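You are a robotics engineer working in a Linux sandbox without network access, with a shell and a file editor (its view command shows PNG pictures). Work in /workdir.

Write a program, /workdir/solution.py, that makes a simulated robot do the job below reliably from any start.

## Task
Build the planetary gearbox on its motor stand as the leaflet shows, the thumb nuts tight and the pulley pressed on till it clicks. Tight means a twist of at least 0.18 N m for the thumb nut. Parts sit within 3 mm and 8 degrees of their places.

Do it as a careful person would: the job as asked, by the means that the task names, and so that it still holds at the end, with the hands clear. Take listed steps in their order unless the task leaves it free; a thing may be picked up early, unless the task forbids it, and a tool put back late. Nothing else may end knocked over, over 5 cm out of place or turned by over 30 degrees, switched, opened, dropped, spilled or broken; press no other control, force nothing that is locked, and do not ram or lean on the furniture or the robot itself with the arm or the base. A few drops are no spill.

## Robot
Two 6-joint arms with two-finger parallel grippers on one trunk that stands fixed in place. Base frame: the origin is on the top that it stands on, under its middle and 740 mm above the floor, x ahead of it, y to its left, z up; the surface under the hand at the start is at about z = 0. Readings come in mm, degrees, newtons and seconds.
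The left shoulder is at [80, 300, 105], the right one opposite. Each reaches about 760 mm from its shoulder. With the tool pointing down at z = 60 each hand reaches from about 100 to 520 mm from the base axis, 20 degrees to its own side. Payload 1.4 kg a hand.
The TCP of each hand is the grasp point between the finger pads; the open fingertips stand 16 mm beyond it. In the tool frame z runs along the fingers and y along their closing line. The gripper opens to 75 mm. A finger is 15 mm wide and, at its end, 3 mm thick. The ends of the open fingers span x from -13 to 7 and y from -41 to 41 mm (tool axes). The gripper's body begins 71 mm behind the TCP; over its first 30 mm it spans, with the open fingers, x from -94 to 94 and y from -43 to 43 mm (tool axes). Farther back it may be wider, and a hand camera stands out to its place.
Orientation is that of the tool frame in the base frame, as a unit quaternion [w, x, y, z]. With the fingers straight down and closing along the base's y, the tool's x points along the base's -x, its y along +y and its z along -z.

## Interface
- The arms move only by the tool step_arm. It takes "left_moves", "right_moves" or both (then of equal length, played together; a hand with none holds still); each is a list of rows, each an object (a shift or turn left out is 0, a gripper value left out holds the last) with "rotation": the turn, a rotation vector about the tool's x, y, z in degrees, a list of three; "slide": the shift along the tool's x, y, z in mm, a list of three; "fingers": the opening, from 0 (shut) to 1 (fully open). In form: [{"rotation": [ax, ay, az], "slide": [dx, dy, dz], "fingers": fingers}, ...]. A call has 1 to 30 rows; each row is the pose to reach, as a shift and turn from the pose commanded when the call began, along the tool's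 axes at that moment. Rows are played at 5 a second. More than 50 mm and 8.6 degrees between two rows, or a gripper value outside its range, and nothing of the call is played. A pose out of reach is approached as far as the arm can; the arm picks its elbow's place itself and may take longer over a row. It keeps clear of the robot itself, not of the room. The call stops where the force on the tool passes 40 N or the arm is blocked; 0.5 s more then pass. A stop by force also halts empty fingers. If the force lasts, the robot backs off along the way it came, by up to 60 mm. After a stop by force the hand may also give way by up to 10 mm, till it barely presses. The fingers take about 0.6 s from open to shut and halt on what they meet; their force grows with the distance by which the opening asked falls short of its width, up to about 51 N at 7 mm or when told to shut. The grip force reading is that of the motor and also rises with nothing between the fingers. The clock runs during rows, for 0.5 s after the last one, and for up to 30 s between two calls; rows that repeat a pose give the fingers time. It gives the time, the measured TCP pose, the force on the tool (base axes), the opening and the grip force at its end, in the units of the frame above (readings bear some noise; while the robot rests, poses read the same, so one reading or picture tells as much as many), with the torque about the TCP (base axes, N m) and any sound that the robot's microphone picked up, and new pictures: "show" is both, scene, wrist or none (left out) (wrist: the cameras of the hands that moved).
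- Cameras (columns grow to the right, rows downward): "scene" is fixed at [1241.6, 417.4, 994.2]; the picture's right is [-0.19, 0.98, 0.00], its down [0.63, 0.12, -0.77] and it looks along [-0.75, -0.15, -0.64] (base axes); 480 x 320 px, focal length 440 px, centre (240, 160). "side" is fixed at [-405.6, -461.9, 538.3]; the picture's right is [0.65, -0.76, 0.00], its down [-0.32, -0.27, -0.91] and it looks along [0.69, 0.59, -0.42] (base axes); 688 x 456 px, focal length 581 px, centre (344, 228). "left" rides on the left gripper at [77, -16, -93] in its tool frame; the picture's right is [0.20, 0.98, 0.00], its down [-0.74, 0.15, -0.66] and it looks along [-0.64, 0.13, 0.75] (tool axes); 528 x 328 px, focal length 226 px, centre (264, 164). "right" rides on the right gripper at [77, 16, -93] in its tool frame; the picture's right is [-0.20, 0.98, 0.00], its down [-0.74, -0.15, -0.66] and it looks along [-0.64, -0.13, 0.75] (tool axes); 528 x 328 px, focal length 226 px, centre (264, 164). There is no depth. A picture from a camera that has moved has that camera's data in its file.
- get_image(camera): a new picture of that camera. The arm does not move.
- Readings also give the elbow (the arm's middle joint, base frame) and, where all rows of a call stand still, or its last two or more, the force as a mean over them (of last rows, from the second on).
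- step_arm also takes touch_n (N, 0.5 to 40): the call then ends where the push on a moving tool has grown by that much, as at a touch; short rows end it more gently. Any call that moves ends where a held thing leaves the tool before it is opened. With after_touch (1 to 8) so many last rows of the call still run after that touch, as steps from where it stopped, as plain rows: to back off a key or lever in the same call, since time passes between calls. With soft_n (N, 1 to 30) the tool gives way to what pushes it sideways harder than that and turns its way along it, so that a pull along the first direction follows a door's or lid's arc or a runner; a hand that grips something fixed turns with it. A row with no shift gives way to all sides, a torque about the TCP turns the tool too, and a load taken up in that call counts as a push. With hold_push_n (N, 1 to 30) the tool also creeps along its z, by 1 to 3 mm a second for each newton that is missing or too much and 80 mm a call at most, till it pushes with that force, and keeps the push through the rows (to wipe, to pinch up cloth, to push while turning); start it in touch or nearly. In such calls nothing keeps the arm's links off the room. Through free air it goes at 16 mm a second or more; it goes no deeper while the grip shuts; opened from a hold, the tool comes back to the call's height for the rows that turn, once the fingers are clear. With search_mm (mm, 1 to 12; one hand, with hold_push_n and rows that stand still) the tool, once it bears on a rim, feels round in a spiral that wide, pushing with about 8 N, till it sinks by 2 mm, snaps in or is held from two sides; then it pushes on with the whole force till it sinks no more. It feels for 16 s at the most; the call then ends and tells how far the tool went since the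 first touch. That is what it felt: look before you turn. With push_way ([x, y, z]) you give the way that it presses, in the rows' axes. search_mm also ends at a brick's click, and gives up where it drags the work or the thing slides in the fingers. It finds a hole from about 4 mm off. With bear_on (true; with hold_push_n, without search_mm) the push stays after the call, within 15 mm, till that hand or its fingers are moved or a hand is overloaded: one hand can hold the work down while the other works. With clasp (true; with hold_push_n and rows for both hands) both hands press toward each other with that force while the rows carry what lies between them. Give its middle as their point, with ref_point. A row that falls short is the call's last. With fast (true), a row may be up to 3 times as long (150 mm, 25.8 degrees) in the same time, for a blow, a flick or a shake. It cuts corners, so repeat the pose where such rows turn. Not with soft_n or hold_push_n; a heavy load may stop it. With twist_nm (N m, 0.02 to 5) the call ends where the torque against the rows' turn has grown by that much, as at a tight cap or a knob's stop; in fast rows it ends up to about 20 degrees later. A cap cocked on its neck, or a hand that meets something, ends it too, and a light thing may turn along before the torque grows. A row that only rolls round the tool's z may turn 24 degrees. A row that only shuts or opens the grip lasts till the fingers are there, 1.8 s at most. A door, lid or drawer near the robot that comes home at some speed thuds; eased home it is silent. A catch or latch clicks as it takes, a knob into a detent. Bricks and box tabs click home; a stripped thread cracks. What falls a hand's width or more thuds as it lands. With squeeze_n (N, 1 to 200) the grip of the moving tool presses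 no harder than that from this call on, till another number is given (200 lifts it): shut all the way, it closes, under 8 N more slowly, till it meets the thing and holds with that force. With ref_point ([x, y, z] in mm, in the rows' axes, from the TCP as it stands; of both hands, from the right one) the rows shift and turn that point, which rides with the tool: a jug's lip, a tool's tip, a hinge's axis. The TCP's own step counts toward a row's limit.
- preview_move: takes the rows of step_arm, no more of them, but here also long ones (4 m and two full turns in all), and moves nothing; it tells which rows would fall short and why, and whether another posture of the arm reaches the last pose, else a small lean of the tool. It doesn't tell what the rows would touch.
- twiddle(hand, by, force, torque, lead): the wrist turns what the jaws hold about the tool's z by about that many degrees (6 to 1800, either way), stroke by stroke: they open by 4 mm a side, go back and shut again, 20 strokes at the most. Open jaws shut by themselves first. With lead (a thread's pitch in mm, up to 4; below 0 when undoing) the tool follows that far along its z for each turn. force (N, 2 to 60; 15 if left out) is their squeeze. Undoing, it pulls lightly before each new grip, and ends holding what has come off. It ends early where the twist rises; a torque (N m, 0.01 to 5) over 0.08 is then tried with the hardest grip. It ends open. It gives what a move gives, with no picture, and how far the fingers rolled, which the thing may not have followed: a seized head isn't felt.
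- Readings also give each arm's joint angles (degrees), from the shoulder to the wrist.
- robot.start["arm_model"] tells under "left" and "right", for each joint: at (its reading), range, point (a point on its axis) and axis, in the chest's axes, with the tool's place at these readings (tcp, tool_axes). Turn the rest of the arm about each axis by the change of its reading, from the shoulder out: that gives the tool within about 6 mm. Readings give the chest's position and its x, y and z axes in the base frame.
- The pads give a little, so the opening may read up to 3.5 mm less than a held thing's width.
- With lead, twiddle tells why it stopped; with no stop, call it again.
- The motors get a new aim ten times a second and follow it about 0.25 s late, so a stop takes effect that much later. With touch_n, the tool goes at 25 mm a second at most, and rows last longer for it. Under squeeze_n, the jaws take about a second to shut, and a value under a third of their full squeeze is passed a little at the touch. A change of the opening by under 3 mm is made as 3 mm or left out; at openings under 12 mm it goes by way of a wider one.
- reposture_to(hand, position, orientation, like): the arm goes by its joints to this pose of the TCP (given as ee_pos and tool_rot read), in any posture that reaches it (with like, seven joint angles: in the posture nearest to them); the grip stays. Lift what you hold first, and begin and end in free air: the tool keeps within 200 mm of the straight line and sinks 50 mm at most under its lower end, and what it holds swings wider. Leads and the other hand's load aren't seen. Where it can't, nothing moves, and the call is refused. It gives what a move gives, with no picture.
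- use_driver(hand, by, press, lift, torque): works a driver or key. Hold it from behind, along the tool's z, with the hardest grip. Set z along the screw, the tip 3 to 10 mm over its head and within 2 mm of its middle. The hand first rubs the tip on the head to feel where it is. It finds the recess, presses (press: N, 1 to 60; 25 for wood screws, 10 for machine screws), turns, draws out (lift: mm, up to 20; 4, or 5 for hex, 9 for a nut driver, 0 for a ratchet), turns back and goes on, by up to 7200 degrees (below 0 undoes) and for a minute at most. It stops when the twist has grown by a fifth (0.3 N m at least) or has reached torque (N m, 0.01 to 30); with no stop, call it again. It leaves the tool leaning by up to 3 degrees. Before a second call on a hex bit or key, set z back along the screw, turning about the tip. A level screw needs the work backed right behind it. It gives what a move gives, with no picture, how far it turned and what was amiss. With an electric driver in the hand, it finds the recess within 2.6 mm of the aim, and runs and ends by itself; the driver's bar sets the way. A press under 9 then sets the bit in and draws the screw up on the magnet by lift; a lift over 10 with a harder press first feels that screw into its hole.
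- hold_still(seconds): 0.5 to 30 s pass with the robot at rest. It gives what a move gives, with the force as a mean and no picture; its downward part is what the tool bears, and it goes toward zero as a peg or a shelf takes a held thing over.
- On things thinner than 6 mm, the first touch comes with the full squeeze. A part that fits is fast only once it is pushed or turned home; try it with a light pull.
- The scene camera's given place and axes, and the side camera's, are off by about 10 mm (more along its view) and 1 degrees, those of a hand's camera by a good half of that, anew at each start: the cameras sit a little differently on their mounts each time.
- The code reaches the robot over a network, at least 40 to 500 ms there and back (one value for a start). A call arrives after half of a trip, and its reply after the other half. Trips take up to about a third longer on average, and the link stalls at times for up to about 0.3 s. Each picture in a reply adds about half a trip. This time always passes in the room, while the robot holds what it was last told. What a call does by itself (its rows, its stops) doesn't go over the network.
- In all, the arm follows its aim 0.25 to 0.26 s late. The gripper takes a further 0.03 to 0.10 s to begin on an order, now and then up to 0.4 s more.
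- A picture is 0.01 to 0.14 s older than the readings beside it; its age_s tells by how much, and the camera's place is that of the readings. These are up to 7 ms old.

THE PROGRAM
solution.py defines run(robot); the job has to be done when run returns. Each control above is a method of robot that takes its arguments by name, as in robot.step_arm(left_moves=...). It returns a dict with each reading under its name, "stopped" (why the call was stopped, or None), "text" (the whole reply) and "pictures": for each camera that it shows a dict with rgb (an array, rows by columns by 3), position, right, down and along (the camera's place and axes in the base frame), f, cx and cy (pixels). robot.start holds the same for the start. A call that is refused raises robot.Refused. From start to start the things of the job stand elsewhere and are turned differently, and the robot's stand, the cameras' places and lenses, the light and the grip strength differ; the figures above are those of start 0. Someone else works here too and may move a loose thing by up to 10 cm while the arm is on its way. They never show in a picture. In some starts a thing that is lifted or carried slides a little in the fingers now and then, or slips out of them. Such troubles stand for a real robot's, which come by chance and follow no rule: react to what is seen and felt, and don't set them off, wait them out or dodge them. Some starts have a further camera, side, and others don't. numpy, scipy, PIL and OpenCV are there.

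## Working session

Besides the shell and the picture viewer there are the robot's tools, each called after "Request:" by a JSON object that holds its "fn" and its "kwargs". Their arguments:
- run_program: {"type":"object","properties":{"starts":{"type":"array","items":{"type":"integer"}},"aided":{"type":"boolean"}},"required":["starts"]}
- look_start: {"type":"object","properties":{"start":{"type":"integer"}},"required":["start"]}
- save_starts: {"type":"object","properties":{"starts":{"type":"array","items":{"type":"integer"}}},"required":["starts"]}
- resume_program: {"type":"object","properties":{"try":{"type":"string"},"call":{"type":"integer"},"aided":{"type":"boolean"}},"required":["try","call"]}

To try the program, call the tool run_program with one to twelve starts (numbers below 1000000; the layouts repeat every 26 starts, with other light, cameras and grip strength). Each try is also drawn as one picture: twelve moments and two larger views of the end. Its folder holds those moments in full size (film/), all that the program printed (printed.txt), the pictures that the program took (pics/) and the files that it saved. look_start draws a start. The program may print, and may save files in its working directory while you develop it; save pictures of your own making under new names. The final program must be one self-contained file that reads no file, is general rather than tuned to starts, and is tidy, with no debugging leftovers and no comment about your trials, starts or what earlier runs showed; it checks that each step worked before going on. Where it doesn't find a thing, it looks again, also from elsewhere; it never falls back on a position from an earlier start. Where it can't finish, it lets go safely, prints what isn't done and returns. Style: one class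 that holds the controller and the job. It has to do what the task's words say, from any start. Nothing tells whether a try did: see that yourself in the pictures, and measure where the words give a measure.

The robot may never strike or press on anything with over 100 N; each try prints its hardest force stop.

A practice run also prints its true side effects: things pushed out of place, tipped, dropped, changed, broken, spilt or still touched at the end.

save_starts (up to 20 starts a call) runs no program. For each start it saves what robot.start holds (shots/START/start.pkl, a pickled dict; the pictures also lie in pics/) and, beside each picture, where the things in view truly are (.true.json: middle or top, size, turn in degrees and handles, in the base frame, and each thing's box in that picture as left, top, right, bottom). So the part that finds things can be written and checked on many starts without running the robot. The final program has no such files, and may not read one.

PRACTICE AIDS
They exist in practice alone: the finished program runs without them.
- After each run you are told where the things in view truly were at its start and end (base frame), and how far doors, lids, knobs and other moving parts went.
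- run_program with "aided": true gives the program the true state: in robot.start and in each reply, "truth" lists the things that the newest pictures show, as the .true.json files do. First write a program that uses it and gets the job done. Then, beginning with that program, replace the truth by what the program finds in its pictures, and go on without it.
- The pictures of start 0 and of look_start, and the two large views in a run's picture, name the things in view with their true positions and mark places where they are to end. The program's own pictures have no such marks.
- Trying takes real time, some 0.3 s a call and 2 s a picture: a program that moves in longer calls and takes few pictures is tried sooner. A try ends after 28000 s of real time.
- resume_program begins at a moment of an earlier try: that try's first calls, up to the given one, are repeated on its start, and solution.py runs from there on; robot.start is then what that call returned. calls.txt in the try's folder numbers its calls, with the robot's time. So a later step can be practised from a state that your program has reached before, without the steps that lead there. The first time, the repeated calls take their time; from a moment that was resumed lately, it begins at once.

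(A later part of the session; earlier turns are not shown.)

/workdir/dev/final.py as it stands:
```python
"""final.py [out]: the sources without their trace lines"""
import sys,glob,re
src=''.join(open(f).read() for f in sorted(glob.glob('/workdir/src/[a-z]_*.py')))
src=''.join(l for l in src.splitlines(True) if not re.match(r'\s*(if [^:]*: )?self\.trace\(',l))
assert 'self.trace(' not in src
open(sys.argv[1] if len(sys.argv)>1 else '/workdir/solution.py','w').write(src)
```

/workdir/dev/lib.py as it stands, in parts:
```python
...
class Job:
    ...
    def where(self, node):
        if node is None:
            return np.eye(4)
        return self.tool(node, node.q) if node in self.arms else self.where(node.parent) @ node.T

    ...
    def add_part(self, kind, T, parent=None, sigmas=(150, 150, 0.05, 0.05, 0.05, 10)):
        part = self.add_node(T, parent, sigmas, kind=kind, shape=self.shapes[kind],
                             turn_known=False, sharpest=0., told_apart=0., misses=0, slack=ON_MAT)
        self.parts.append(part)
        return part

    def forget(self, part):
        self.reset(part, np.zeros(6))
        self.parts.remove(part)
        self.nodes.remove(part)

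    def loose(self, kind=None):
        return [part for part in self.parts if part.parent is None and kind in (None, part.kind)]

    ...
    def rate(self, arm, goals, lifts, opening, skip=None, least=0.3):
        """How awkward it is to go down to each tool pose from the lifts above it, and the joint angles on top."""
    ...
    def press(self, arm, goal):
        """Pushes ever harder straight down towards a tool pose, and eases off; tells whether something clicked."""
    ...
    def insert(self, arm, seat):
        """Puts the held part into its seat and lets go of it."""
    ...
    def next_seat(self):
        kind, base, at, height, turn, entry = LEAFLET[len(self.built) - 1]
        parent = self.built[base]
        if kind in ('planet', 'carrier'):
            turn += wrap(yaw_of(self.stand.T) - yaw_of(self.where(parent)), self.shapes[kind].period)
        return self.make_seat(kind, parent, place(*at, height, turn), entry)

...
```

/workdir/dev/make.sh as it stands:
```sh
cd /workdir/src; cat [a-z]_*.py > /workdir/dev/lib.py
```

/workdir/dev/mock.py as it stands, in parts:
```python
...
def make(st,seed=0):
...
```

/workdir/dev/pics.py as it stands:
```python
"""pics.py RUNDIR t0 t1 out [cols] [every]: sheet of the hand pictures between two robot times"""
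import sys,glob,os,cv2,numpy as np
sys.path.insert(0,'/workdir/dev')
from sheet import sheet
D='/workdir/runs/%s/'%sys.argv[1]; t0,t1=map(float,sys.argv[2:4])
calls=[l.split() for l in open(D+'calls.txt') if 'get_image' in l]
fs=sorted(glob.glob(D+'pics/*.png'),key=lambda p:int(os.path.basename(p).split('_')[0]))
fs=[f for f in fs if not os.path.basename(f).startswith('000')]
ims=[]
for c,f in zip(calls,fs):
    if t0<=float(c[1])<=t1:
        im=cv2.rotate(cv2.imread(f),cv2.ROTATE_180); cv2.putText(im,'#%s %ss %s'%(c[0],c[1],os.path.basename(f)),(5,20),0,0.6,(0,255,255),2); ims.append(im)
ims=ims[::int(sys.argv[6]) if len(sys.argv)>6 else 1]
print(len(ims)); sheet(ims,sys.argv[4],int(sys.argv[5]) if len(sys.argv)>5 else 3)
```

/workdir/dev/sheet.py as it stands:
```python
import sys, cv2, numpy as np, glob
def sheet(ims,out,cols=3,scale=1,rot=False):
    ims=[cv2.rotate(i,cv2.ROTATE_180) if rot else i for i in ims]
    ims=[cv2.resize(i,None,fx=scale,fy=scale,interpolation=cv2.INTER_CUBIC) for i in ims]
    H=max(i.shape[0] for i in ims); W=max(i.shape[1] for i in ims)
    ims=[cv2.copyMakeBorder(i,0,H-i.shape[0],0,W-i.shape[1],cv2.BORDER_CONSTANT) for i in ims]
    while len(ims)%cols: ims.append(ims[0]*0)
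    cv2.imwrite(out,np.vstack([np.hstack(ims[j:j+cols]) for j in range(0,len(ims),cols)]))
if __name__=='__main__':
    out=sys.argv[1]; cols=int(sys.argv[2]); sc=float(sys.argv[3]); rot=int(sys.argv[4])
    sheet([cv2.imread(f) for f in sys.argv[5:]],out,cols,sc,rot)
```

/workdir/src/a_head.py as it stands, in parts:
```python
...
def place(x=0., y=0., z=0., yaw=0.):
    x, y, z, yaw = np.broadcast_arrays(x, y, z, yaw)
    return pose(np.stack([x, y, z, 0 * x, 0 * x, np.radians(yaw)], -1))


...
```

View /workdir/view/d117.png

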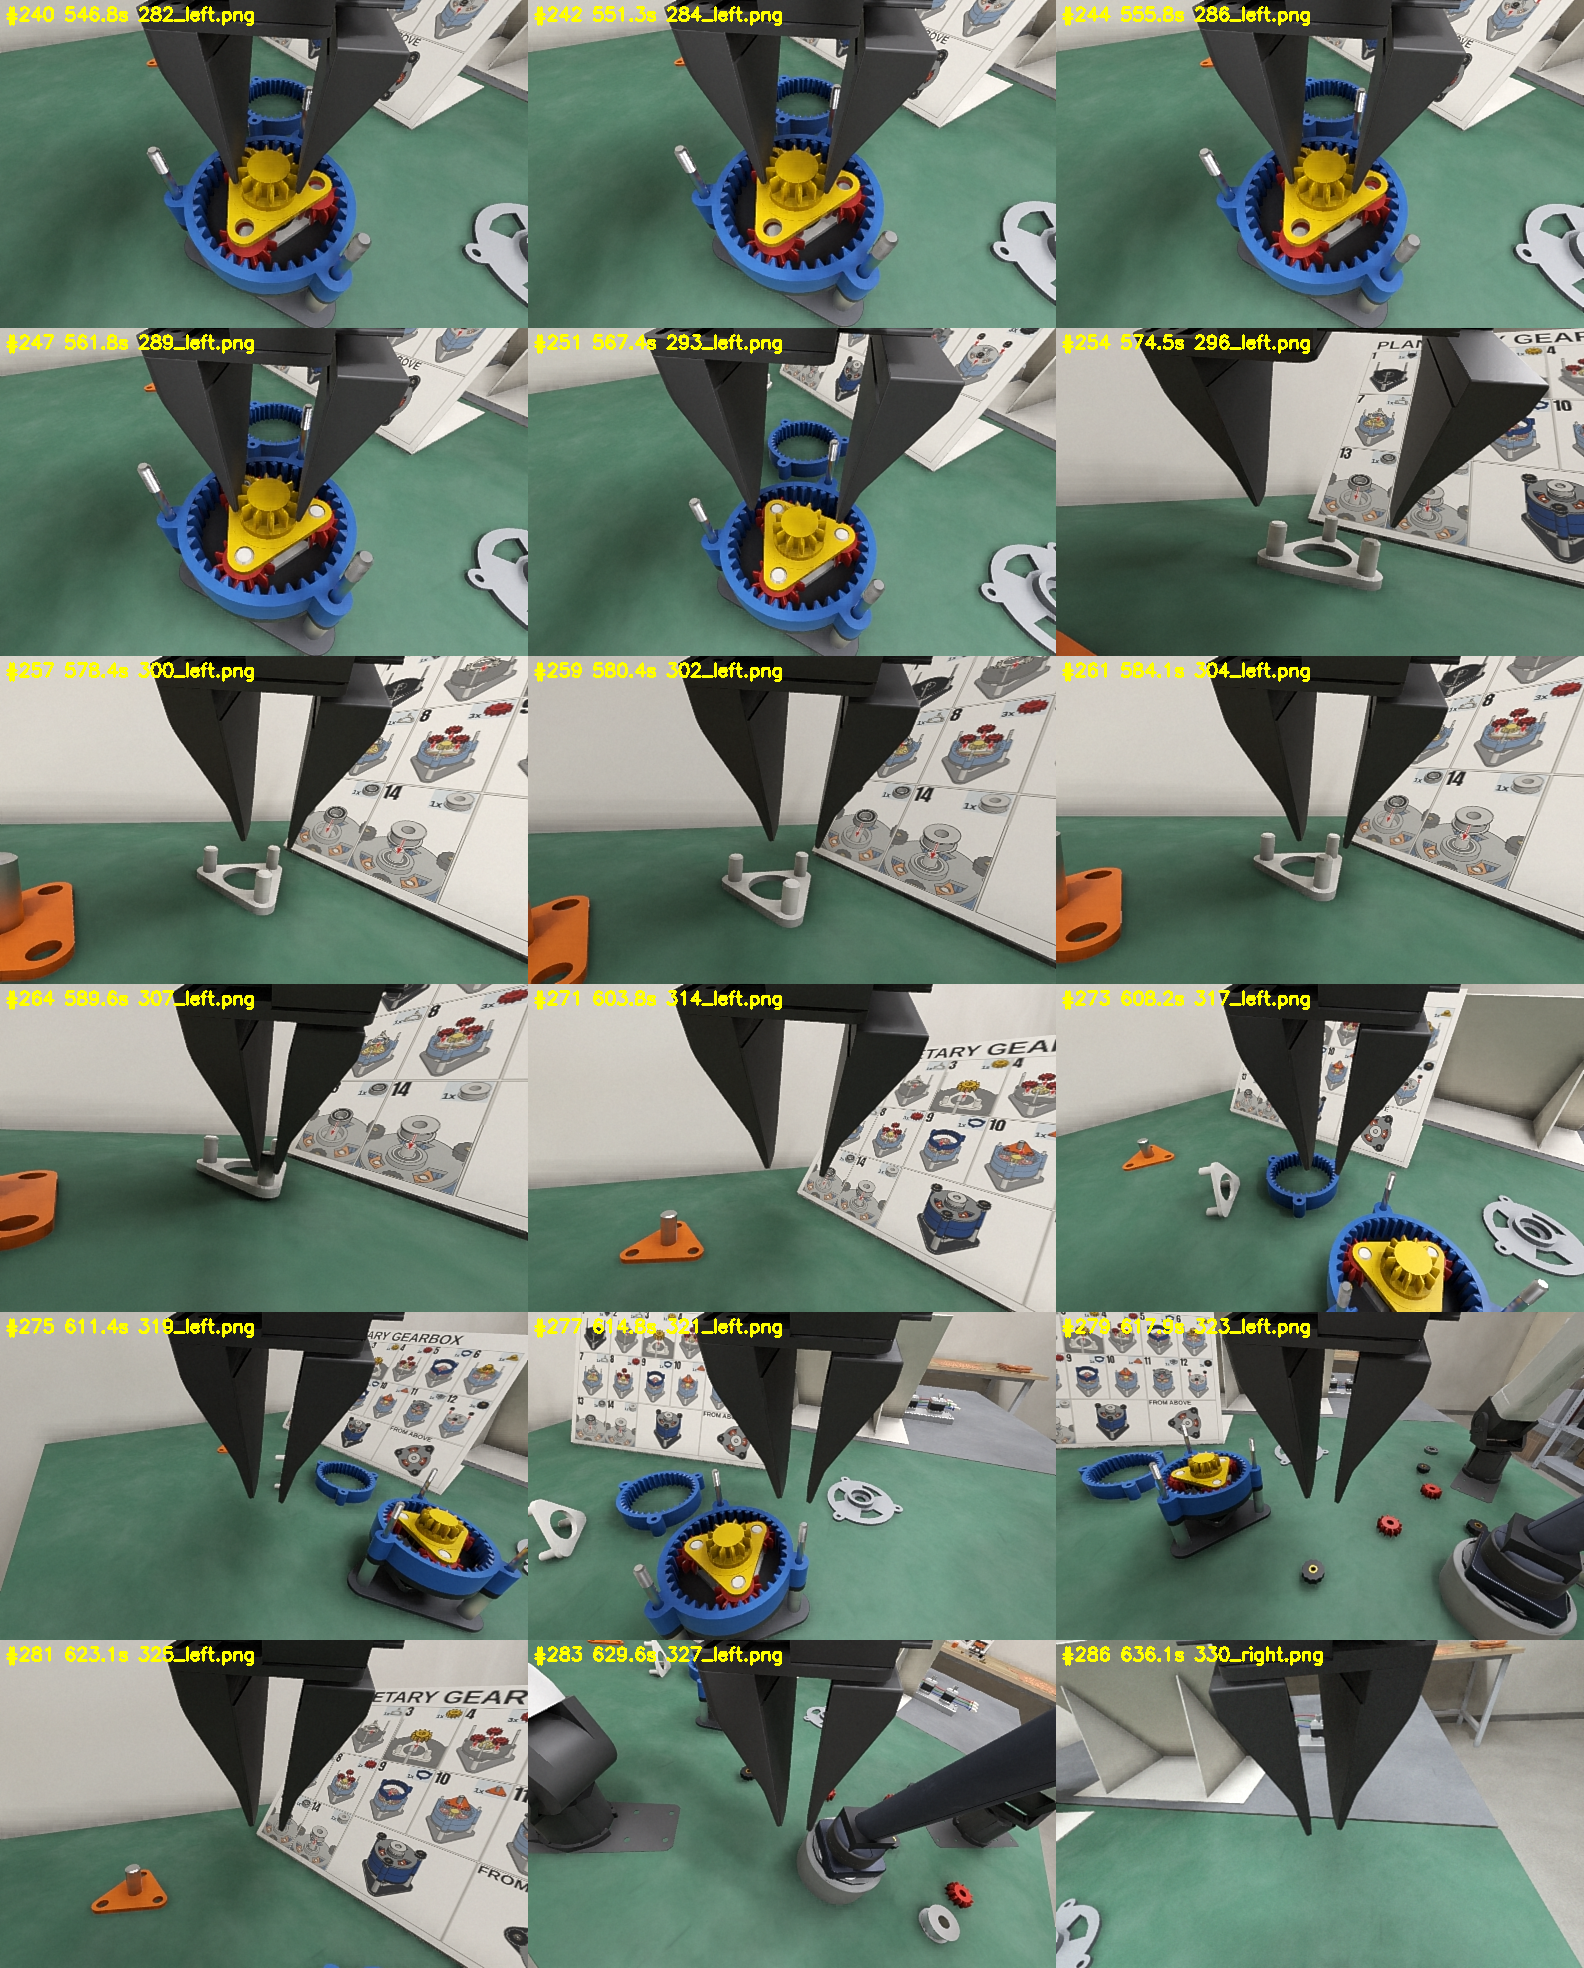

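```bash
cd /workdir && grep -H -E "^Step.*(held thing left|slipped out)" runs/0[34]*/printed.txt | cut -c1-130; echo; for r in $(grep -l -E "^Step.*(held thing left|slipped out)" runs/0[34]*/printed.txt); do echo $r $(tail -n 3 $r | grep -E "END|built|Not done" | cut -c1-60); done; ls runs | grep -E "^0(3[6-9]|4)" | cut -c1-3 | uniq -c; grep -h -A1 "DROP" runs/*/printed.txt | grep -v "^--" | cut -c1-200 | head -50
```

```text
runs/036_start29/printed.txt:Step 16 (nut): the stroke round the nut was stopped: stopped in row 12 (right hand): the held thing l
runs/036_start29/printed.txt:Step 16 (nut): the stroke round the nut was stopped: stopped in row 13 (right hand): the held thing l
runs/036_start45/printed.txt:Step 13 (output plate): the arm was stopped: stopped in row 8 (left hand): the held thing left the to
runs/036_start47/printed.txt:Step 17 (nut): the stroke round the nut was stopped: stopped in row 8 (left hand): the held thing lef
runs/039_start30/printed.txt:Step 12 (ring): the arm was stopped: stopped in row 5 (left hand): the held thing left the tool; the 
runs/039_start50/printed.txt:Step 12 (ring): the arm was stopped: stopped in row 4 (left hand): the held thing left the tool; the 
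runs/040_start54/printed.txt:Step 13 (output plate): the arm was stopped: stopped in row 7 (left hand): the held thing left the to
runs/040_start62/printed.txt:Step 1 (carrier): the arm was stopped: stopped in row 8 (left hand): the held thing left the tool; th
runs/040_start69/printed.txt:Step 17 (nut): the stroke round the nut was stopped: stopped in row 8 (left hand): the held thing lef
runs/045_start112/printed.txt:Step 11 (planet): the right arm was held up: stopped in row 18 (right hand): the held thing left the
runs/046_start116/printed.txt:Step 8 (carrier): the left arm was held up: stopped in row 8 (left hand): the held thing left the to
runs/046_start117/printed.txt:Step 8 (carrier): the left arm was held up: stopped in row 6 (left hand): the held thing left the to

runs/036_start29/printed.txt The gearbox is built. END built 19 real 7532
runs/036_start45/printed.txt The gearbox is built. END built 19 real 7931
runs/036_start47/printed.txt The gearbox is built. END built 19 real 7274
runs/039_start30/printed.txt The gearbox is built. END built 19 real 7661
runs/039_start50/printed.txt The gearbox is built. END built 19 real 7778
runs/040_start54/printed.txt The gearbox is built. END built 19 real 8344
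runs/040_start62/printed.txt The gearbox is built. END built 19 real 8552
runs/040_start69/printed.txt The gearbox is built. END built 19 real 9001
runs/045_start112/printed.txt The gearbox is built.
runs/046_start116/printed.txt The gearbox is built.
runs/046_start117/printed.txt Not done: carrier, planet, planet, planet, ring, output plat
     11 036
     12 037
     12 038
     12 039
     12 040
      1 041
     12 042
      1 043
      1 044
     12 045
     12 046
  DROP carrier 2 [344.6  140.81  65.87]
  landed [('gearbox motor stand', [350.0, 149.0, 61.0], 0), ('planet carrier', [343.0, 142.0, 71.0], 4)]
  DROP sun 0 [ 305.41 -295.14   69.82]
  landed [('sun gear', [322.0, -290.0, 7.0], 0)]
  DROP planet 1 [371.68 156.04  90.51]
  landed [('gearbox motor stand', [350.0, 149.0, 61.0], 0), ('sun gear', [350.0, 139.0, 68.0], 0), ('planet carrier', [343.0, 143.0, 68.0], 0), ('planet gear', [376.0, 153.0, 68.0], 0)]
  DROP planet 2 [320.18 156.8   82.54]
  landed [('gearbox motor stand', [350.0, 149.0, 61.0], 0), ('sun gear', [349.0, 139.0, 68.0], 0), ('planet carrier', [343.0, 143.0, 68.0], 0), ('planet gear', [324.0, 155.0, 68.0], 0), ('planet gear'
  DROP planet 0 [329.14 -19.65  69.46]
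  landed [('planet gear', [332.0, -22.0, 7.0], 0)]
  DROP ring 1 [346.8  142.35 132.99]
  landed [('gearbox motor stand', [350.0, 149.0, 61.0], 0), ('sun gear', [350.0, 139.0, 68.0], 0), ('planet gear', [348.0, 109.0, 68.0], 0), ('planet carrier', [343.0, 143.0, 68.0], 0), ('planet gear'
  DROP geared plate 2 [346.05 142.    82.87]
  landed [('gearbox motor stand', [350.0, 149.0, 61.0], 0), ('sun gear', [350.0, 139.0, 68.0], 0), ('planet gear', [348.0, 109.0, 68.0], 0), ('geared carrier plate', [356.0, 143.0, 87.0], 0), ('planet
  DROP carrier 0 [290.21 464.74  72.78]
  landed [('planet carrier', [293.0, 471.0, 12.0], 0)]
  DROP planet 1 [370.86 155.24 113.82]
  landed [('gearbox motor stand', [350.0, 149.0, 61.0], 0), ('planet carrier', [356.0, 143.0, 91.0], 0), ('sun gear', [349.0, 139.0, 68.0], 0), ('planet gear', [348.0, 109.0, 68.0], 0), ('geared carri
  DROP planet 2 [320.21 157.97 107.2 ]
  landed [('gearbox motor stand', [350.0, 149.0, 61.0], 0), ('planet carrier', [356.0, 143.0, 91.0], 0), ('sun gear', [349.0, 139.0, 68.0], 0), ('planet gear', [348.0, 109.0, 68.0], 0), ('planet gear'
  DROP planet 0 [ 394.84 -257.25   66.07]
  landed [('planet gear', [397.0, -260.0, 7.0], 0)]
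  DROP ring 1 [346.02 141.82 134.03]
  landed [('gearbox motor stand', [350.0, 149.0, 61.0], 0), ('planet carrier', [356.0, 143.0, 91.0], 0), ('sun gear', [349.0, 139.0, 68.0], 0), ('planet gear', [348.0, 110.0, 68.0], 0), ('planet gear'
  DROP output plate 2 [345.66 141.34 106.69]
  landed [('gearbox motor stand', [350.0, 149.0, 61.0], 0), ('planet carrier', [355.0, 143.0, 91.0], 0), ('sun gear', [349.0, 139.0, 68.0], 0), ('planet gear', [348.0, 110.0, 68.0], 0), ('planet gear'
  DROP cover 0 [515.92   3.29  58.28]
  landed [('gearbox cover', [522.0, -5.0, 7.0], 0)]
  DROP nut 1 [348.67 198.9  133.76]
  landed [('gearbox motor stand', [350.0, 149.0, 61.0], 0), ('planet carrier', [357.0, 143.0, 91.0], 0), ('sun gear', [350.0, 139.0, 68.0], 0), ('planet gear', [325.0, 156.0, 91.0], 0), ('ring gear', 
  DROP nut 2 [293.69 117.78 126.  ]
  landed [('gearbox motor stand', [349.0, 152.0, 61.0], 0), ('planet carrier', [355.0, 145.0, 91.0], 0), ('sun gear', [348.0, 141.0, 68.0], 0), ('planet gear', [346.0, 112.0, 68.0], 0), ('planet gear'
  DROP carrier 1 [380.81 102.08  75.  ]
  landed [('gearbox motor stand', [374.0, 117.0, 61.0], 0), ('planet carrier', [365.0, 120.0, 71.0], 7)]
```

Request:
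{"fn": "save_starts", "kwargs": {"starts": [117,121,122]}}

```text
shots/117: start.pkl, pics/000_scene.true.json, pics/000_right.true.json, pics/000_left.true.json, pics/000_side.true.json
shots/121: start.pkl, pics/000_scene.true.json, pics/000_right.true.json, pics/000_left.true.json, pics/000_side.true.json
shots/122: start.pkl, pics/000_scene.true.json, pics/000_right.true.json, pics/000_left.true.json, pics/000_side.true.json
```

```bash
cd /workdir && cp solution.py dev/final_046.py && diff -r src src_045 && echo same; ls shots | tr '\n' ' '; cat dev/nuts.py | head -30; cat dev/body.py | head -20; python3 dev/pics.py 046_start121 1180 1430 view/d121.png 4 3
```

```text
same
0 1 10 11 117 12 121 122 13 14 15 16 17 18 19 2 20 21 22 23 24 25 3 4 5 6 7 8 9 import sys,re,glob
for d in sorted(glob.glob('/workdir/runs/%s_start*'%sys.argv[1])):
    print('--',d[-7:]); out=[]
    for l in open(d+'/printed.txt'):
        if ' strokes ' in l: out and print(' '.join(out)); out=[l.split('strokes')[1].strip()+':']; continue
        if ' stroke ' not in l and 'twists' not in l: continue
        m=re.search(r'\(\[([-\d.]+), ([-\d.]+), 61.0\], ([-\d.]+)',l); y=m.group(3) if m else '?..'
        if 'twists' in l: out.append('T['+' '.join('%.2f'%float(x) for x in re.search(r'twists \[(.*?)\]',l).group(1).split(','))+'] '+(m.group(1)+','+m.group(2)+' ' if m else '')+y)
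        elif 'stroke 0' not in l: out.append(y[:-2])
    print(' '.join(out))
import sys; sys.path.insert(0,'/workdir/dev')
from devjob import *
import re
class R: 
    start={}; Refused=Exception
def load(run,st,tag): return Dev(R(),'/workdir/runs/%03d_start%d/ck_%s.pkl'%(run,st,tag))
def data(st,run=33):
    j=load(run,st,'probe'); arm=j.arms[st%2]; P=pickle.load(open('/workdir/runs/%03d_start%d/probe.pkl'%(run,st),'rb'))
    free,pairs=[],[]
    for op,path,text,oq in P:
        m=re.search(r'fall short: row ([\d, ]+) \(row (\d+): ([^;]*);',text)
        n=int(m.group(2))-1 if m else len(path)
        free+=[(op,*q) for q in path[4:n]]
        if m and 'body' in m.group(3) and 'joint' not in m.group(3) and n>5: pairs.append((op,*path[n-1],*path[n]))
    return j,arm,np.array(free),np.array(pairs)
if __name__=='__main__':
  for st in 0,1:
    j,arm,free,pairs=data(st); print(len(free),len(pairs))
    def dist(q,op):
        c,r=j.arm_spheres(arm,q); f=finger_spheres(round(op))[::3]; c=np.concatenate([c,apply(j.tool(arm,q),f[:,:3])],1); r=np.r_[r,f[:,3]]
14
```

View /workdir/view/d121.png

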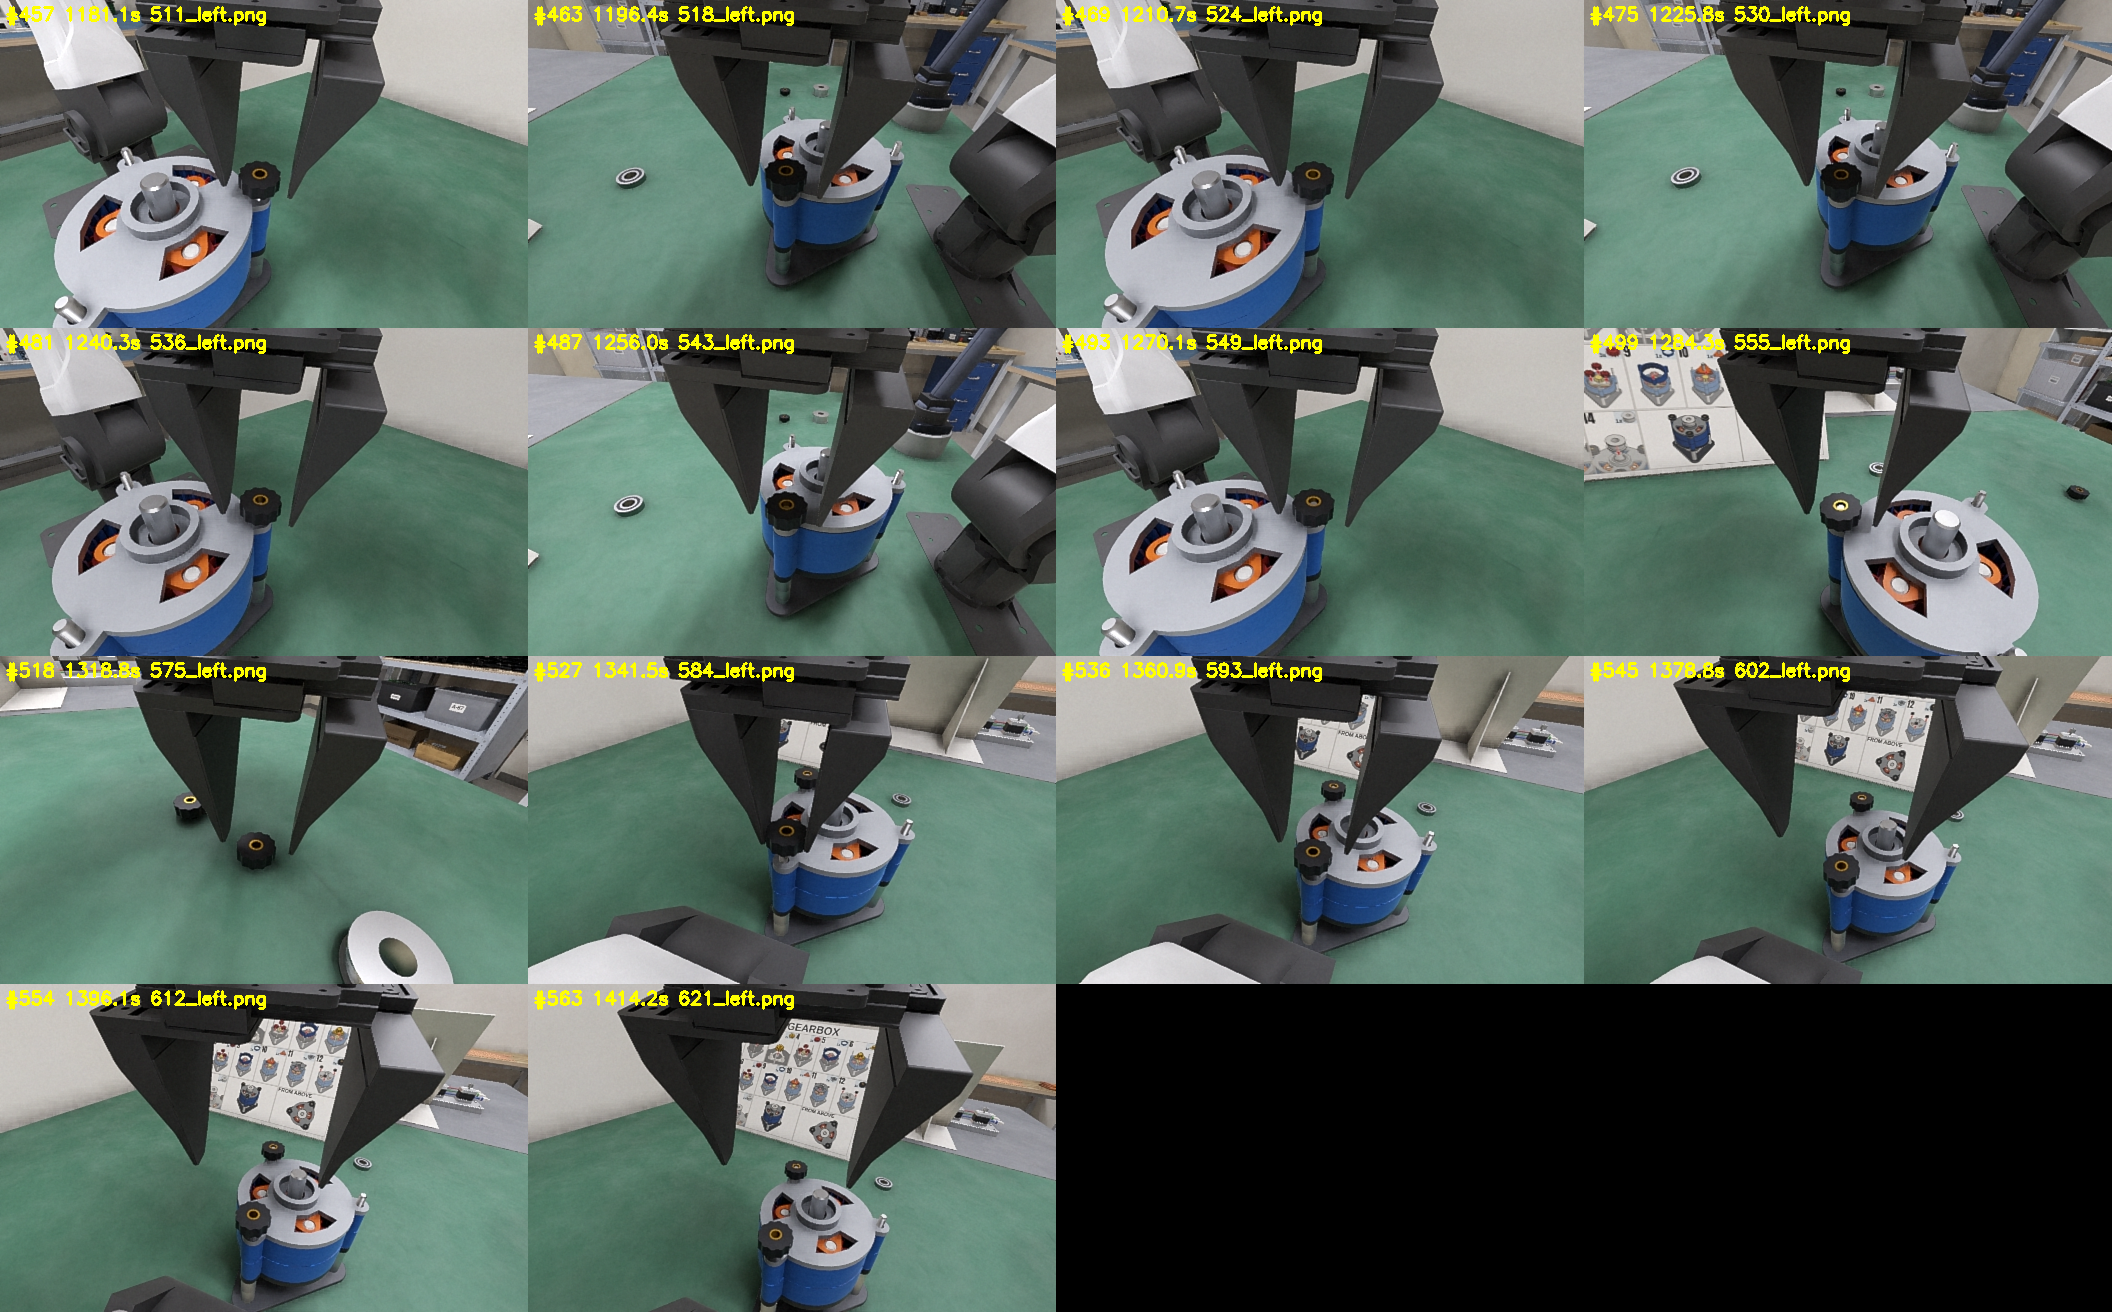

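```bash
cd /workdir && bash dev/make.sh && cat > dev/nearnut.py <<'E'
import sys; sys.path.insert(0,'/workdir/dev')
from mock import *
def built(st,x=None,y=None,yaw=None,n=14):
    j=make(st)
    for p in list(j.loose()):
        if p is not j.stand: j.forget(p)
    if x is not None: j.stand.T=place(x,y,0,yaw)
    for k in range(n):
        s=j.next_seat(); j.built.append(j.add_part(s.kind,s.T,s.parent,(.1,)*6))
    j.active=j.arms[0]; return j
if __name__=='__main__':
    j=built(121,216,294,165); print([a.foot[:2,3] for a in j.arms], j.arms[0].low, j.arms[0].high)
    seat=j.next_seat(); seat.part=j.add_part('nut',seat.T@place(z=6),seat.parent,(.1,)*6)
    hold=j.holds['nut'][0]
    for dx in -10,0,10,20,30:
        j.stand.T=place(216+dx,294,0,165); axis=j.where(seat.parent)@seat.T; print('dx',dx,axis[:3,3])
        for arm,tilt in itertools.product(j.arms,np.unique(hold.tilt)):
            grips=place(z=1,yaw=-5.*np.arange(72))@hold.T[hold.tilt==tilt][0]
            c,qs=j.rate(arm,axis@grips,(0,6),hold.opening,seat.part); c2,_=j.rate(arm,axis@grips,(0,6),hold.opening,seat.part,least=-1e3); c3,_=j.rate(arm,axis@grips,(28,),hold.opening)
            if np.isfinite(c).sum()>3: print(arm.side[0],'%3d'%tilt,''.join(('#' if np.isfinite(d) else '+') if np.isfinite(a) else 'c' if np.isfinite(b) else '.' for a,b,d in zip(c,c2,c3)))
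E
python3 dev/nearnut.py
```

```text
[array([ 60. , 299.9]), array([  60. , -300.1])] [-148.  -88.   10.  -88.    2. -118.] [173. 118. 175.  88. 178. 118.]
dx -10 [149.98 309.01 110.  ]
l  10 ......+++++++++ccc+++++.................................................
l  20 ......++++###cccccc++++.................................................
l  30 .........+###cccccc+....................................................
dx 0 [159.98 309.01 110.  ]
l   0 ........+++++++++++++...................................................
l  10 ....++++++++++++c++++++++...............................................
l  20 ....++++######ccccc##++++...............................................
l  30 .......++####cccccc#++..................................................
dx 10 [169.98 309.01 110.  ]
l   0 ...+++++++++++++++++++++++..............................................
l  10 ..++++++++##########++++++++............................................
l  20 ...+++########cccc#####+++..............................................
l  30 .....++######cccccc###++................................................
l  38 ........+###cccccccc+...................................................
dx 20 [179.98 309.01 110.  ]
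l   0 +++++++++++++++++++++++++++++...........................................
l  10 +++++++################++++++...........................................
l  20 ..+++##########ccc######++++............................................
l  30 ....++#######cccccc####++...............................................
l  38 ......++####ccccccccc++.................................................
dx 30 [189.98 309.01 110.  ]
l   0 ++++++++++++++++++++++++++++++++.....................................+++
l  10 ++++#####################++++++.......................................++
l  20 ++++######################+++...........................................
l  30 ...++########cccccc#####+++.............................................
l  38 .....++#####cccccccc###+................................................
l  45 .......+###ccccccccccc..................................................
```

```bash
cd /workdir && cat > solution.py <<'E'
def run(robot):
    print(robot.start['text'][:1800])
E
```

```text
(no output)
```

Request:
{"fn": "resume_program", "kwargs": {"try": "046_start122", "call": 782}}

```text
start 122: the program ran to its end; ended at 1584 s after 0 calls; force stops 1, the hardest at 72 N; side effects: gb bearing is still touched; picture: runs/048_start122/film.png
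truly, at the start (base frame, mm): gearbox motor stand middle [392.0, 111.0, 61.0], turned -89.0 degrees; planet carrier middle [327.0, 350.0, 12.0], turned -86.0 degrees; sun gear middle [488.0, -241.0, 7.0], turned 165.0 degrees; planet gear middle [238.0, 112.0, 7.0], turned -41.0 degrees; planet gear middle [163.0, 83.0, 7.0], turned 142.0 degrees; planet gear middle [612.0, -201.0, 7.0], turned 66.0 degrees; ring gear middle [455.0, 279.0, 12.0], turned -2.0 degrees; geared carrier plate middle [241.0, 452.0, 12.0], turned 48.0 degrees; planet carrier middle [463.0, 413.0, 12.0], turned 135.0 degrees; planet gear middle [325.0, -261.0, 7.0], turned 77.0 degrees; planet gear middle [551.0, -158.0, 7.0], turned -27.0 degrees; planet gear middle [471.0, -369.0, 7.0], turned -87.0 degrees; ring gear middle [216.0, 230.0, 12.0], turned 178.0 degrees; output plate middle [403.0, 555.0, 18.0], turned -159.0 degrees; gearbox cover middle [504.0, -47.0, 7.0], turned 17.0 degrees; ball bearing middle [326.0, -70.0, 5.0], turned 155.0 degrees
truly, at the end (base frame, mm): gearbox motor stand middle [395.0, 115.0, 61.0], turned -94.0 degrees; planet carrier middle [393.0, 97.0, 68.0], turned -95.0 degrees; sun gear middle [394.0, 104.0, 68.0], turned -157.0 degrees; planet gear middle [421.0, 117.0, 68.0], turned -35.0 degrees; planet gear middle [370.0, 122.0, 68.0], turned 148.0 degrees; planet gear middle [369.0, 121.0, 91.0], turned 59.0 degrees; ring gear middle [395.0, 110.0, 93.0], turned -93.0 degrees; geared carrier plate middle [401.0, 107.0, 87.0], turned 24.0 degrees; planet carrier middle [401.0, 107.0, 91.0], turned 25.0 degrees; planet gear middle [391.0, 75.0, 68.0], turned 147.0 degrees; planet gear middle [421.0, 117.0, 91.0], turned 88.0 degrees; planet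 gear middle [392.0, 74.0, 91.0], turned -89.0 degrees; ring gear middle [400.0, 101.0, 68.0], turned 146.0 degrees; output plate middle [393.0, 96.0, 116.0], turned -94.0 degrees; gearbox cover middle [389.0, 101.0, 111.0], turned 26.0 degrees; ball bearing middle [394.0, 103.0, 114.0], turned 179.0 degrees
time_s: 1583.9
left_ee_pos: [398.9, 91.9, 139.1]
left_tool_rot: [0.118, 0.311, 0.942, -0.046]
left_ft_force: [2.1, -1.3, 4.7]
left_moment: [0.13, 0.08, 0.01]
left_width: 21.9
left_grip_force: 0.1
left_joint angles: [31.2, 24.9, 0.0, 70.1, 70.6, 87.9, -5.0]
left_elbow: [171.9, 232.1, 345.1]
right_ee_pos: [260.1, -298.4, 366.7]
right_tool_rot: [0.419, -0.002, 0.908, 0.0]
right_ft_force: [0.1, 0.6, -0.4]
right_moment: [-0.01, 0.0, 0.02]
right_width: 38.1
right_grip_force: 0.1
right_joint angles: [0.9, -25.0, 0.0, 71.7, 83.8, 90.6, 0.4]
right_elbow: [-30.9, -301.1, 344.2]
left joints allow a turn about the tool's z of: [110.0, -120.0]
chest position: [0.0, -0.0, 105.0]
chest axes: [[1.0, 0.0, 0.0001], [0.0, 1.0, 0.0], [-0.0001, 0.0, 1.0]]
stops so far: 1, the hardest at 72 N
stopped in row 2 (left hand): the force on the tool passed its limit at 72 N (the readings are from after the stop); the commanded pose is now the measured one
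```

```bash
cd /workdir && python3 dev/final.py && md5sum solution.py dev/final_046.py; ls -la --time-style=full-iso runs/048_start122 | head; ls -d runs/047* ; uptime
```

```text
36182c176e960d38315b79ff735d4ccb  solution.py
36182c176e960d38315b79ff735d4ccb  dev/final_046.py
total 1532
drwxr-xr-x   3 agent agent    4096 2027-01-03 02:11:55.232301414 +0000 .
drwxr-xr-x 157 agent agent    4096 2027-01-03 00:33:59.688565278 +0000 ..
-rw-r--r--   1 agent agent   16868 1970-01-01 00:00:00.000000000 +0000 calls.txt
drwxr-xr-x   2 agent agent    4096 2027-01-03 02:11:55.220301414 +0000 film
-rw-r--r--   1 agent agent 1524440 1970-01-01 00:00:00.000000000 +0000 film.png
-rw-r--r--   1 agent agent     942 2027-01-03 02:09:00.896309243 +0000 printed.txt
-rw-r--r--   1 agent agent      54 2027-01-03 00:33:59.695112146 +0000 solution.py
 02:17:47 up  5:08,  0 users,  load average: 0.06, 0.04, 0.00ls: cannot access 'runs/047*': No such file or directory
```

```bash
cd /workdir && python3 - <<'E'
import re,glob
for d in sorted(glob.glob('runs/04[02]_start*')+glob.glob('runs/039_start*')):
    out=[]
    for l in open(d+'/printed.txt'):
        m=re.search(r'press \[[-\d.]+, [-\d.]+, ([-\d.]+)\] \[ *([-\d.]+) +([-\d.]+) +([-\d.]+) *\]',l)
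        if m: out.append('%.0f@%.1f'%(float(m.group(1)),float(m.group(4))))
        elif "'heard'" in l and out is not None and ('click' in l or 'snap' in l): out.append('CLICK')
        elif 'passed its limit' in l: out.append('STOP')
        elif l.startswith('== 18'): out.append('||')
        elif 'pushed' in l: out.append('(h%s)'%re.search(r'\[ *[-\d.]+ +[-\d.]+ +([-\d.]+)',l).group(1))
    print(d[5:],' '.join(out))
E
```

```text
039_start30 18@134.3 25@132.3 29@130.1 33@129.8 34@129.6 (h-0.09) || 17@136.6 CLICK 21@133.7
039_start31 18@135.6 23@132.7 30@128.9 30@128.5 34@128.3 (h-0.15) || 15@137.3 CLICK 22@135.8
039_start34 15@135.8 26@133.8 31@130.1 31@129.8 35@129.6 (h0.01) || CLICK 17@136.8
039_start35 19@134.1 25@130.0 31@128.5 34@128.5 36@128.4 (h-0.01) || CLICK 17@131.5
039_start37 
039_start40 18@133.4 24@132.2 28@127.6 31@127.2 35@127.2 (h0.06) || 18@138.0 CLICK 23@135.6
039_start42 22@145.9 28@141.5 STOP 0@135.3 (h-0.11) || 19@132.9 CLICK 24@126.9
039_start44 20@136.7 22@134.9 28@128.8 31@128.3 32@127.7 (h-0.25) || CLICK 18@141.1
039_start48 18@133.9 24@129.5 32@129.2 34@129.0 38@128.8 (h0.01) || 18@136.9 CLICK 22@134.3
039_start49 
039_start50 18@136.1 24@132.3 32@127.7 33@127.3 36@126.9 (h-0.38) || 16@129.7 CLICK 20@123.7
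039_start55 18@135.6 25@134.7 30@132.5 32@132.4 36@132.2 (h0.43) || 15@137.3 CLICK 22@134.7
040_start37 
040_start49 18@134.7 24@132.2 32@127.6 31@127.1 33@126.8 (h0.3) || 17@136.0 CLICK 24@131.4
040_start52 16@135.3 24@133.8 29@130.7 31@130.5 34@130.4 (h-0.45) || CLICK 15@137.0
040_start53 19@136.9 24@132.3 31@129.4 32@129.3 35@129.2 (h-0.45) || CLICK 18@136.5
040_start54 16@134.9 26@132.3 27@127.8 31@127.4 34@127.1 (h-0.04) || CLICK 12@136.6
040_start58 19@134.8 26@132.1 28@128.1 31@127.8 35@127.5 (h-0.28) || 15@138.6 CLICK 21@136.4
040_start59 16@135.2 24@132.4 28@127.1 32@126.8 35@126.3 (h0.28) || 15@135.1 CLICK 22@131.9
040_start62 20@135.6 24@131.3 33@130.9 34@130.9 38@130.9 (h0.07) || CLICK 20@141.6
040_start64 19@133.7 24@133.0 28@129.2 31@128.5 35@128.3 (h0.06) || 18@139.5 CLICK 22@134.7
040_start65 19@136.9 28@132.4 31@130.5 35@130.4 (h-0.36) || 18@134.8 CLICK 23@129.3
040_start67 17@134.2 23@130.8 29@129.4 35@129.2 (h0.67) || 17@136.6 CLICK 24@133.9
040_start69 20@136.0 25@133.4 27@130.3 32@130.1 35@130.0 (h0.03) || 16@137.2 CLICK 22@134.2
042_start37 15@135.2 23@133.8 31@129.1 33@128.7 33@128.3 (h-0.37) || 18@141.2 CLICK 24@137.0
042_start60 19@137.2 26@133.8 30@130.4 33@130.2 36@130.0 (h-0.44) || 20@138.0 CLICK 24@135.6
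042_start71 17@135.0 26@130.8 32@126.8 32@126.4 36@126.3 (h0.46) || CLICK 18@132.8
042_start72 20@133.8 24@131.5 32@127.8 33@127.5 36@127.3 (h-0.02) || 18@135.6 CLICK 24@133.5
042_start73 16@136.4 23@132.6 30@127.4 32@127.0 35@126.7 (h-0.02) || CLICK 20@135.9
042_start74 22@139.2 STOP 2@134.2 (h0.24) || 19@135.7 CLICK 24@132.6
042_start75 15@133.3 24@129.4 32@125.9 33@125.4 37@124.9 (h0.74) || 18@135.8 CLICK 21@131.0
042_start77 20@134.8 26@130.2 28@128.8 33@128.6 34@128.5 (h0.09) || CLICK 20@133.0
042_start81 19@135.5 26@133.9 31@131.9 33@131.8 36@131.9 (h0.43) || CLICK 18@137.2
042_start84 15@134.0 22@130.5 29@128.5 32@128.1 34@127.8 (h0.) || 16@135.1 CLICK 22@133.0
042_start85 14@134.8 22@133.5 29@127.2 32@126.8 34@126.4 (h0.14) || CLICK 16@135.9
042_start95 20@141.8 22@135.0 26@132.9 29@132.8 32@132.6 (h0.67) || 16@135.6 CLICK 24@134.0
```

```bash
cd /workdir && python3 - <<'E'
import glob,os,cv2,sys,numpy as np
sys.path.insert(0,'dev')
from sheet import sheet
ims=[]
for r,a,b in ('046_start122',765,786),('046_start120',880,925),('046_start127',835,868):
    D='runs/%s/'%r
    L=[l.split() for l in open(D+'calls.txt')]; t=[float(l[1]) for l in L]
    print(r,' '.join(('%s:%.1f'%(L[i][0],t[i]-t[i-1]) if 'step' in L[i][3] else '|') for i in range(a-10,min(b+10,len(L)))))
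    calls=[l for l in L if 'get_image' in l]
    fs=[f for f in sorted(glob.glob(D+'pics/*.png'),key=lambda p:int(os.path.basename(p).split('_')[0])) if not os.path.basename(f).startswith('000')]
    for c,f in zip(calls,fs):
        if a<=int(c[0])<=b:
            im=cv2.resize(cv2.rotate(cv2.imread(f),cv2.ROTATE_180)[130:270,190:340],None,fx=1.6,fy=1.6,interpolation=cv2.INTER_CUBIC); cv2.putText(im,'%s #%s'%(r[-3:],c[0]),(5,18),0,0.55,(0,255,255),2); ims.append(im)
sheet(ims,'view/press.png',8)
E
```

```text
046_start122 756:3.5 757:1.4 | 759:1.9 760:3.3 761:1.4 | 763:4.6 | 765:3.3 766:2.2 767:6.6 768:6.5 | 770:1.7 771:1.0 772:2.2 | 774:2.4 775:3.1 | 777:4.7 | 779:2.6 780:1.4 781:1.0 782:1.4 783:1.0 784:2.2 | 786:5.0 787:3.2 788:1.2 | 790:3.8 | 792:3.7 | 794:4.4 795:1.0 |
046_start120 | 872:3.7 873:6.6 874:2.7 | 876:2.2 877:1.0 878:2.3 | 880:5.5 | 882:5.3 | 884:2.6 885:1.5 886:1.0 887:1.1 888:1.0 889:1.5 890:2.8 | 892:2.0 893:2.7 | 895:3.5 896:3.2 | 898:5.2 | 900:2.0 901:1.5 902:1.0 903:1.1 904:1.0 905:1.4 906:2.7 | 908:2.1 909:2.5 | 911:5.4 | 913:5.1 | 915:2.3 916:1.5 917:1.0 918:1.0 919:1.1 920:1.0 921:1.5 922:2.8 | 924:6.8 925:1.5 | 927:1.8 928:2.7 | 930:6.7 931:1.2 | 933:3.6 | 935:4.2
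046_start127 | 827:4.5 828:3.5 829:3.2 | 831:4.8 | 833:2.4 834:1.6 835:1.0 836:1.0 837:1.0 838:1.0 839:1.4 840:3.0 | 842:1.6 843:2.6 | 845:5.2 846:3.2 | 848:5.0 | 850:2.2 851:1.4 852:1.0 853:1.0 854:1.0 855:1.0 856:1.4 857:2.8 | 859:7.1 860:4.9 861:1.3 | 863:3.6 | 865:3.6 | 867:4.2 868:1.5 | 870:2.5 871:7.4 872:1.4 | 874:4.9 | 876:4.3 | 878:4.3
```

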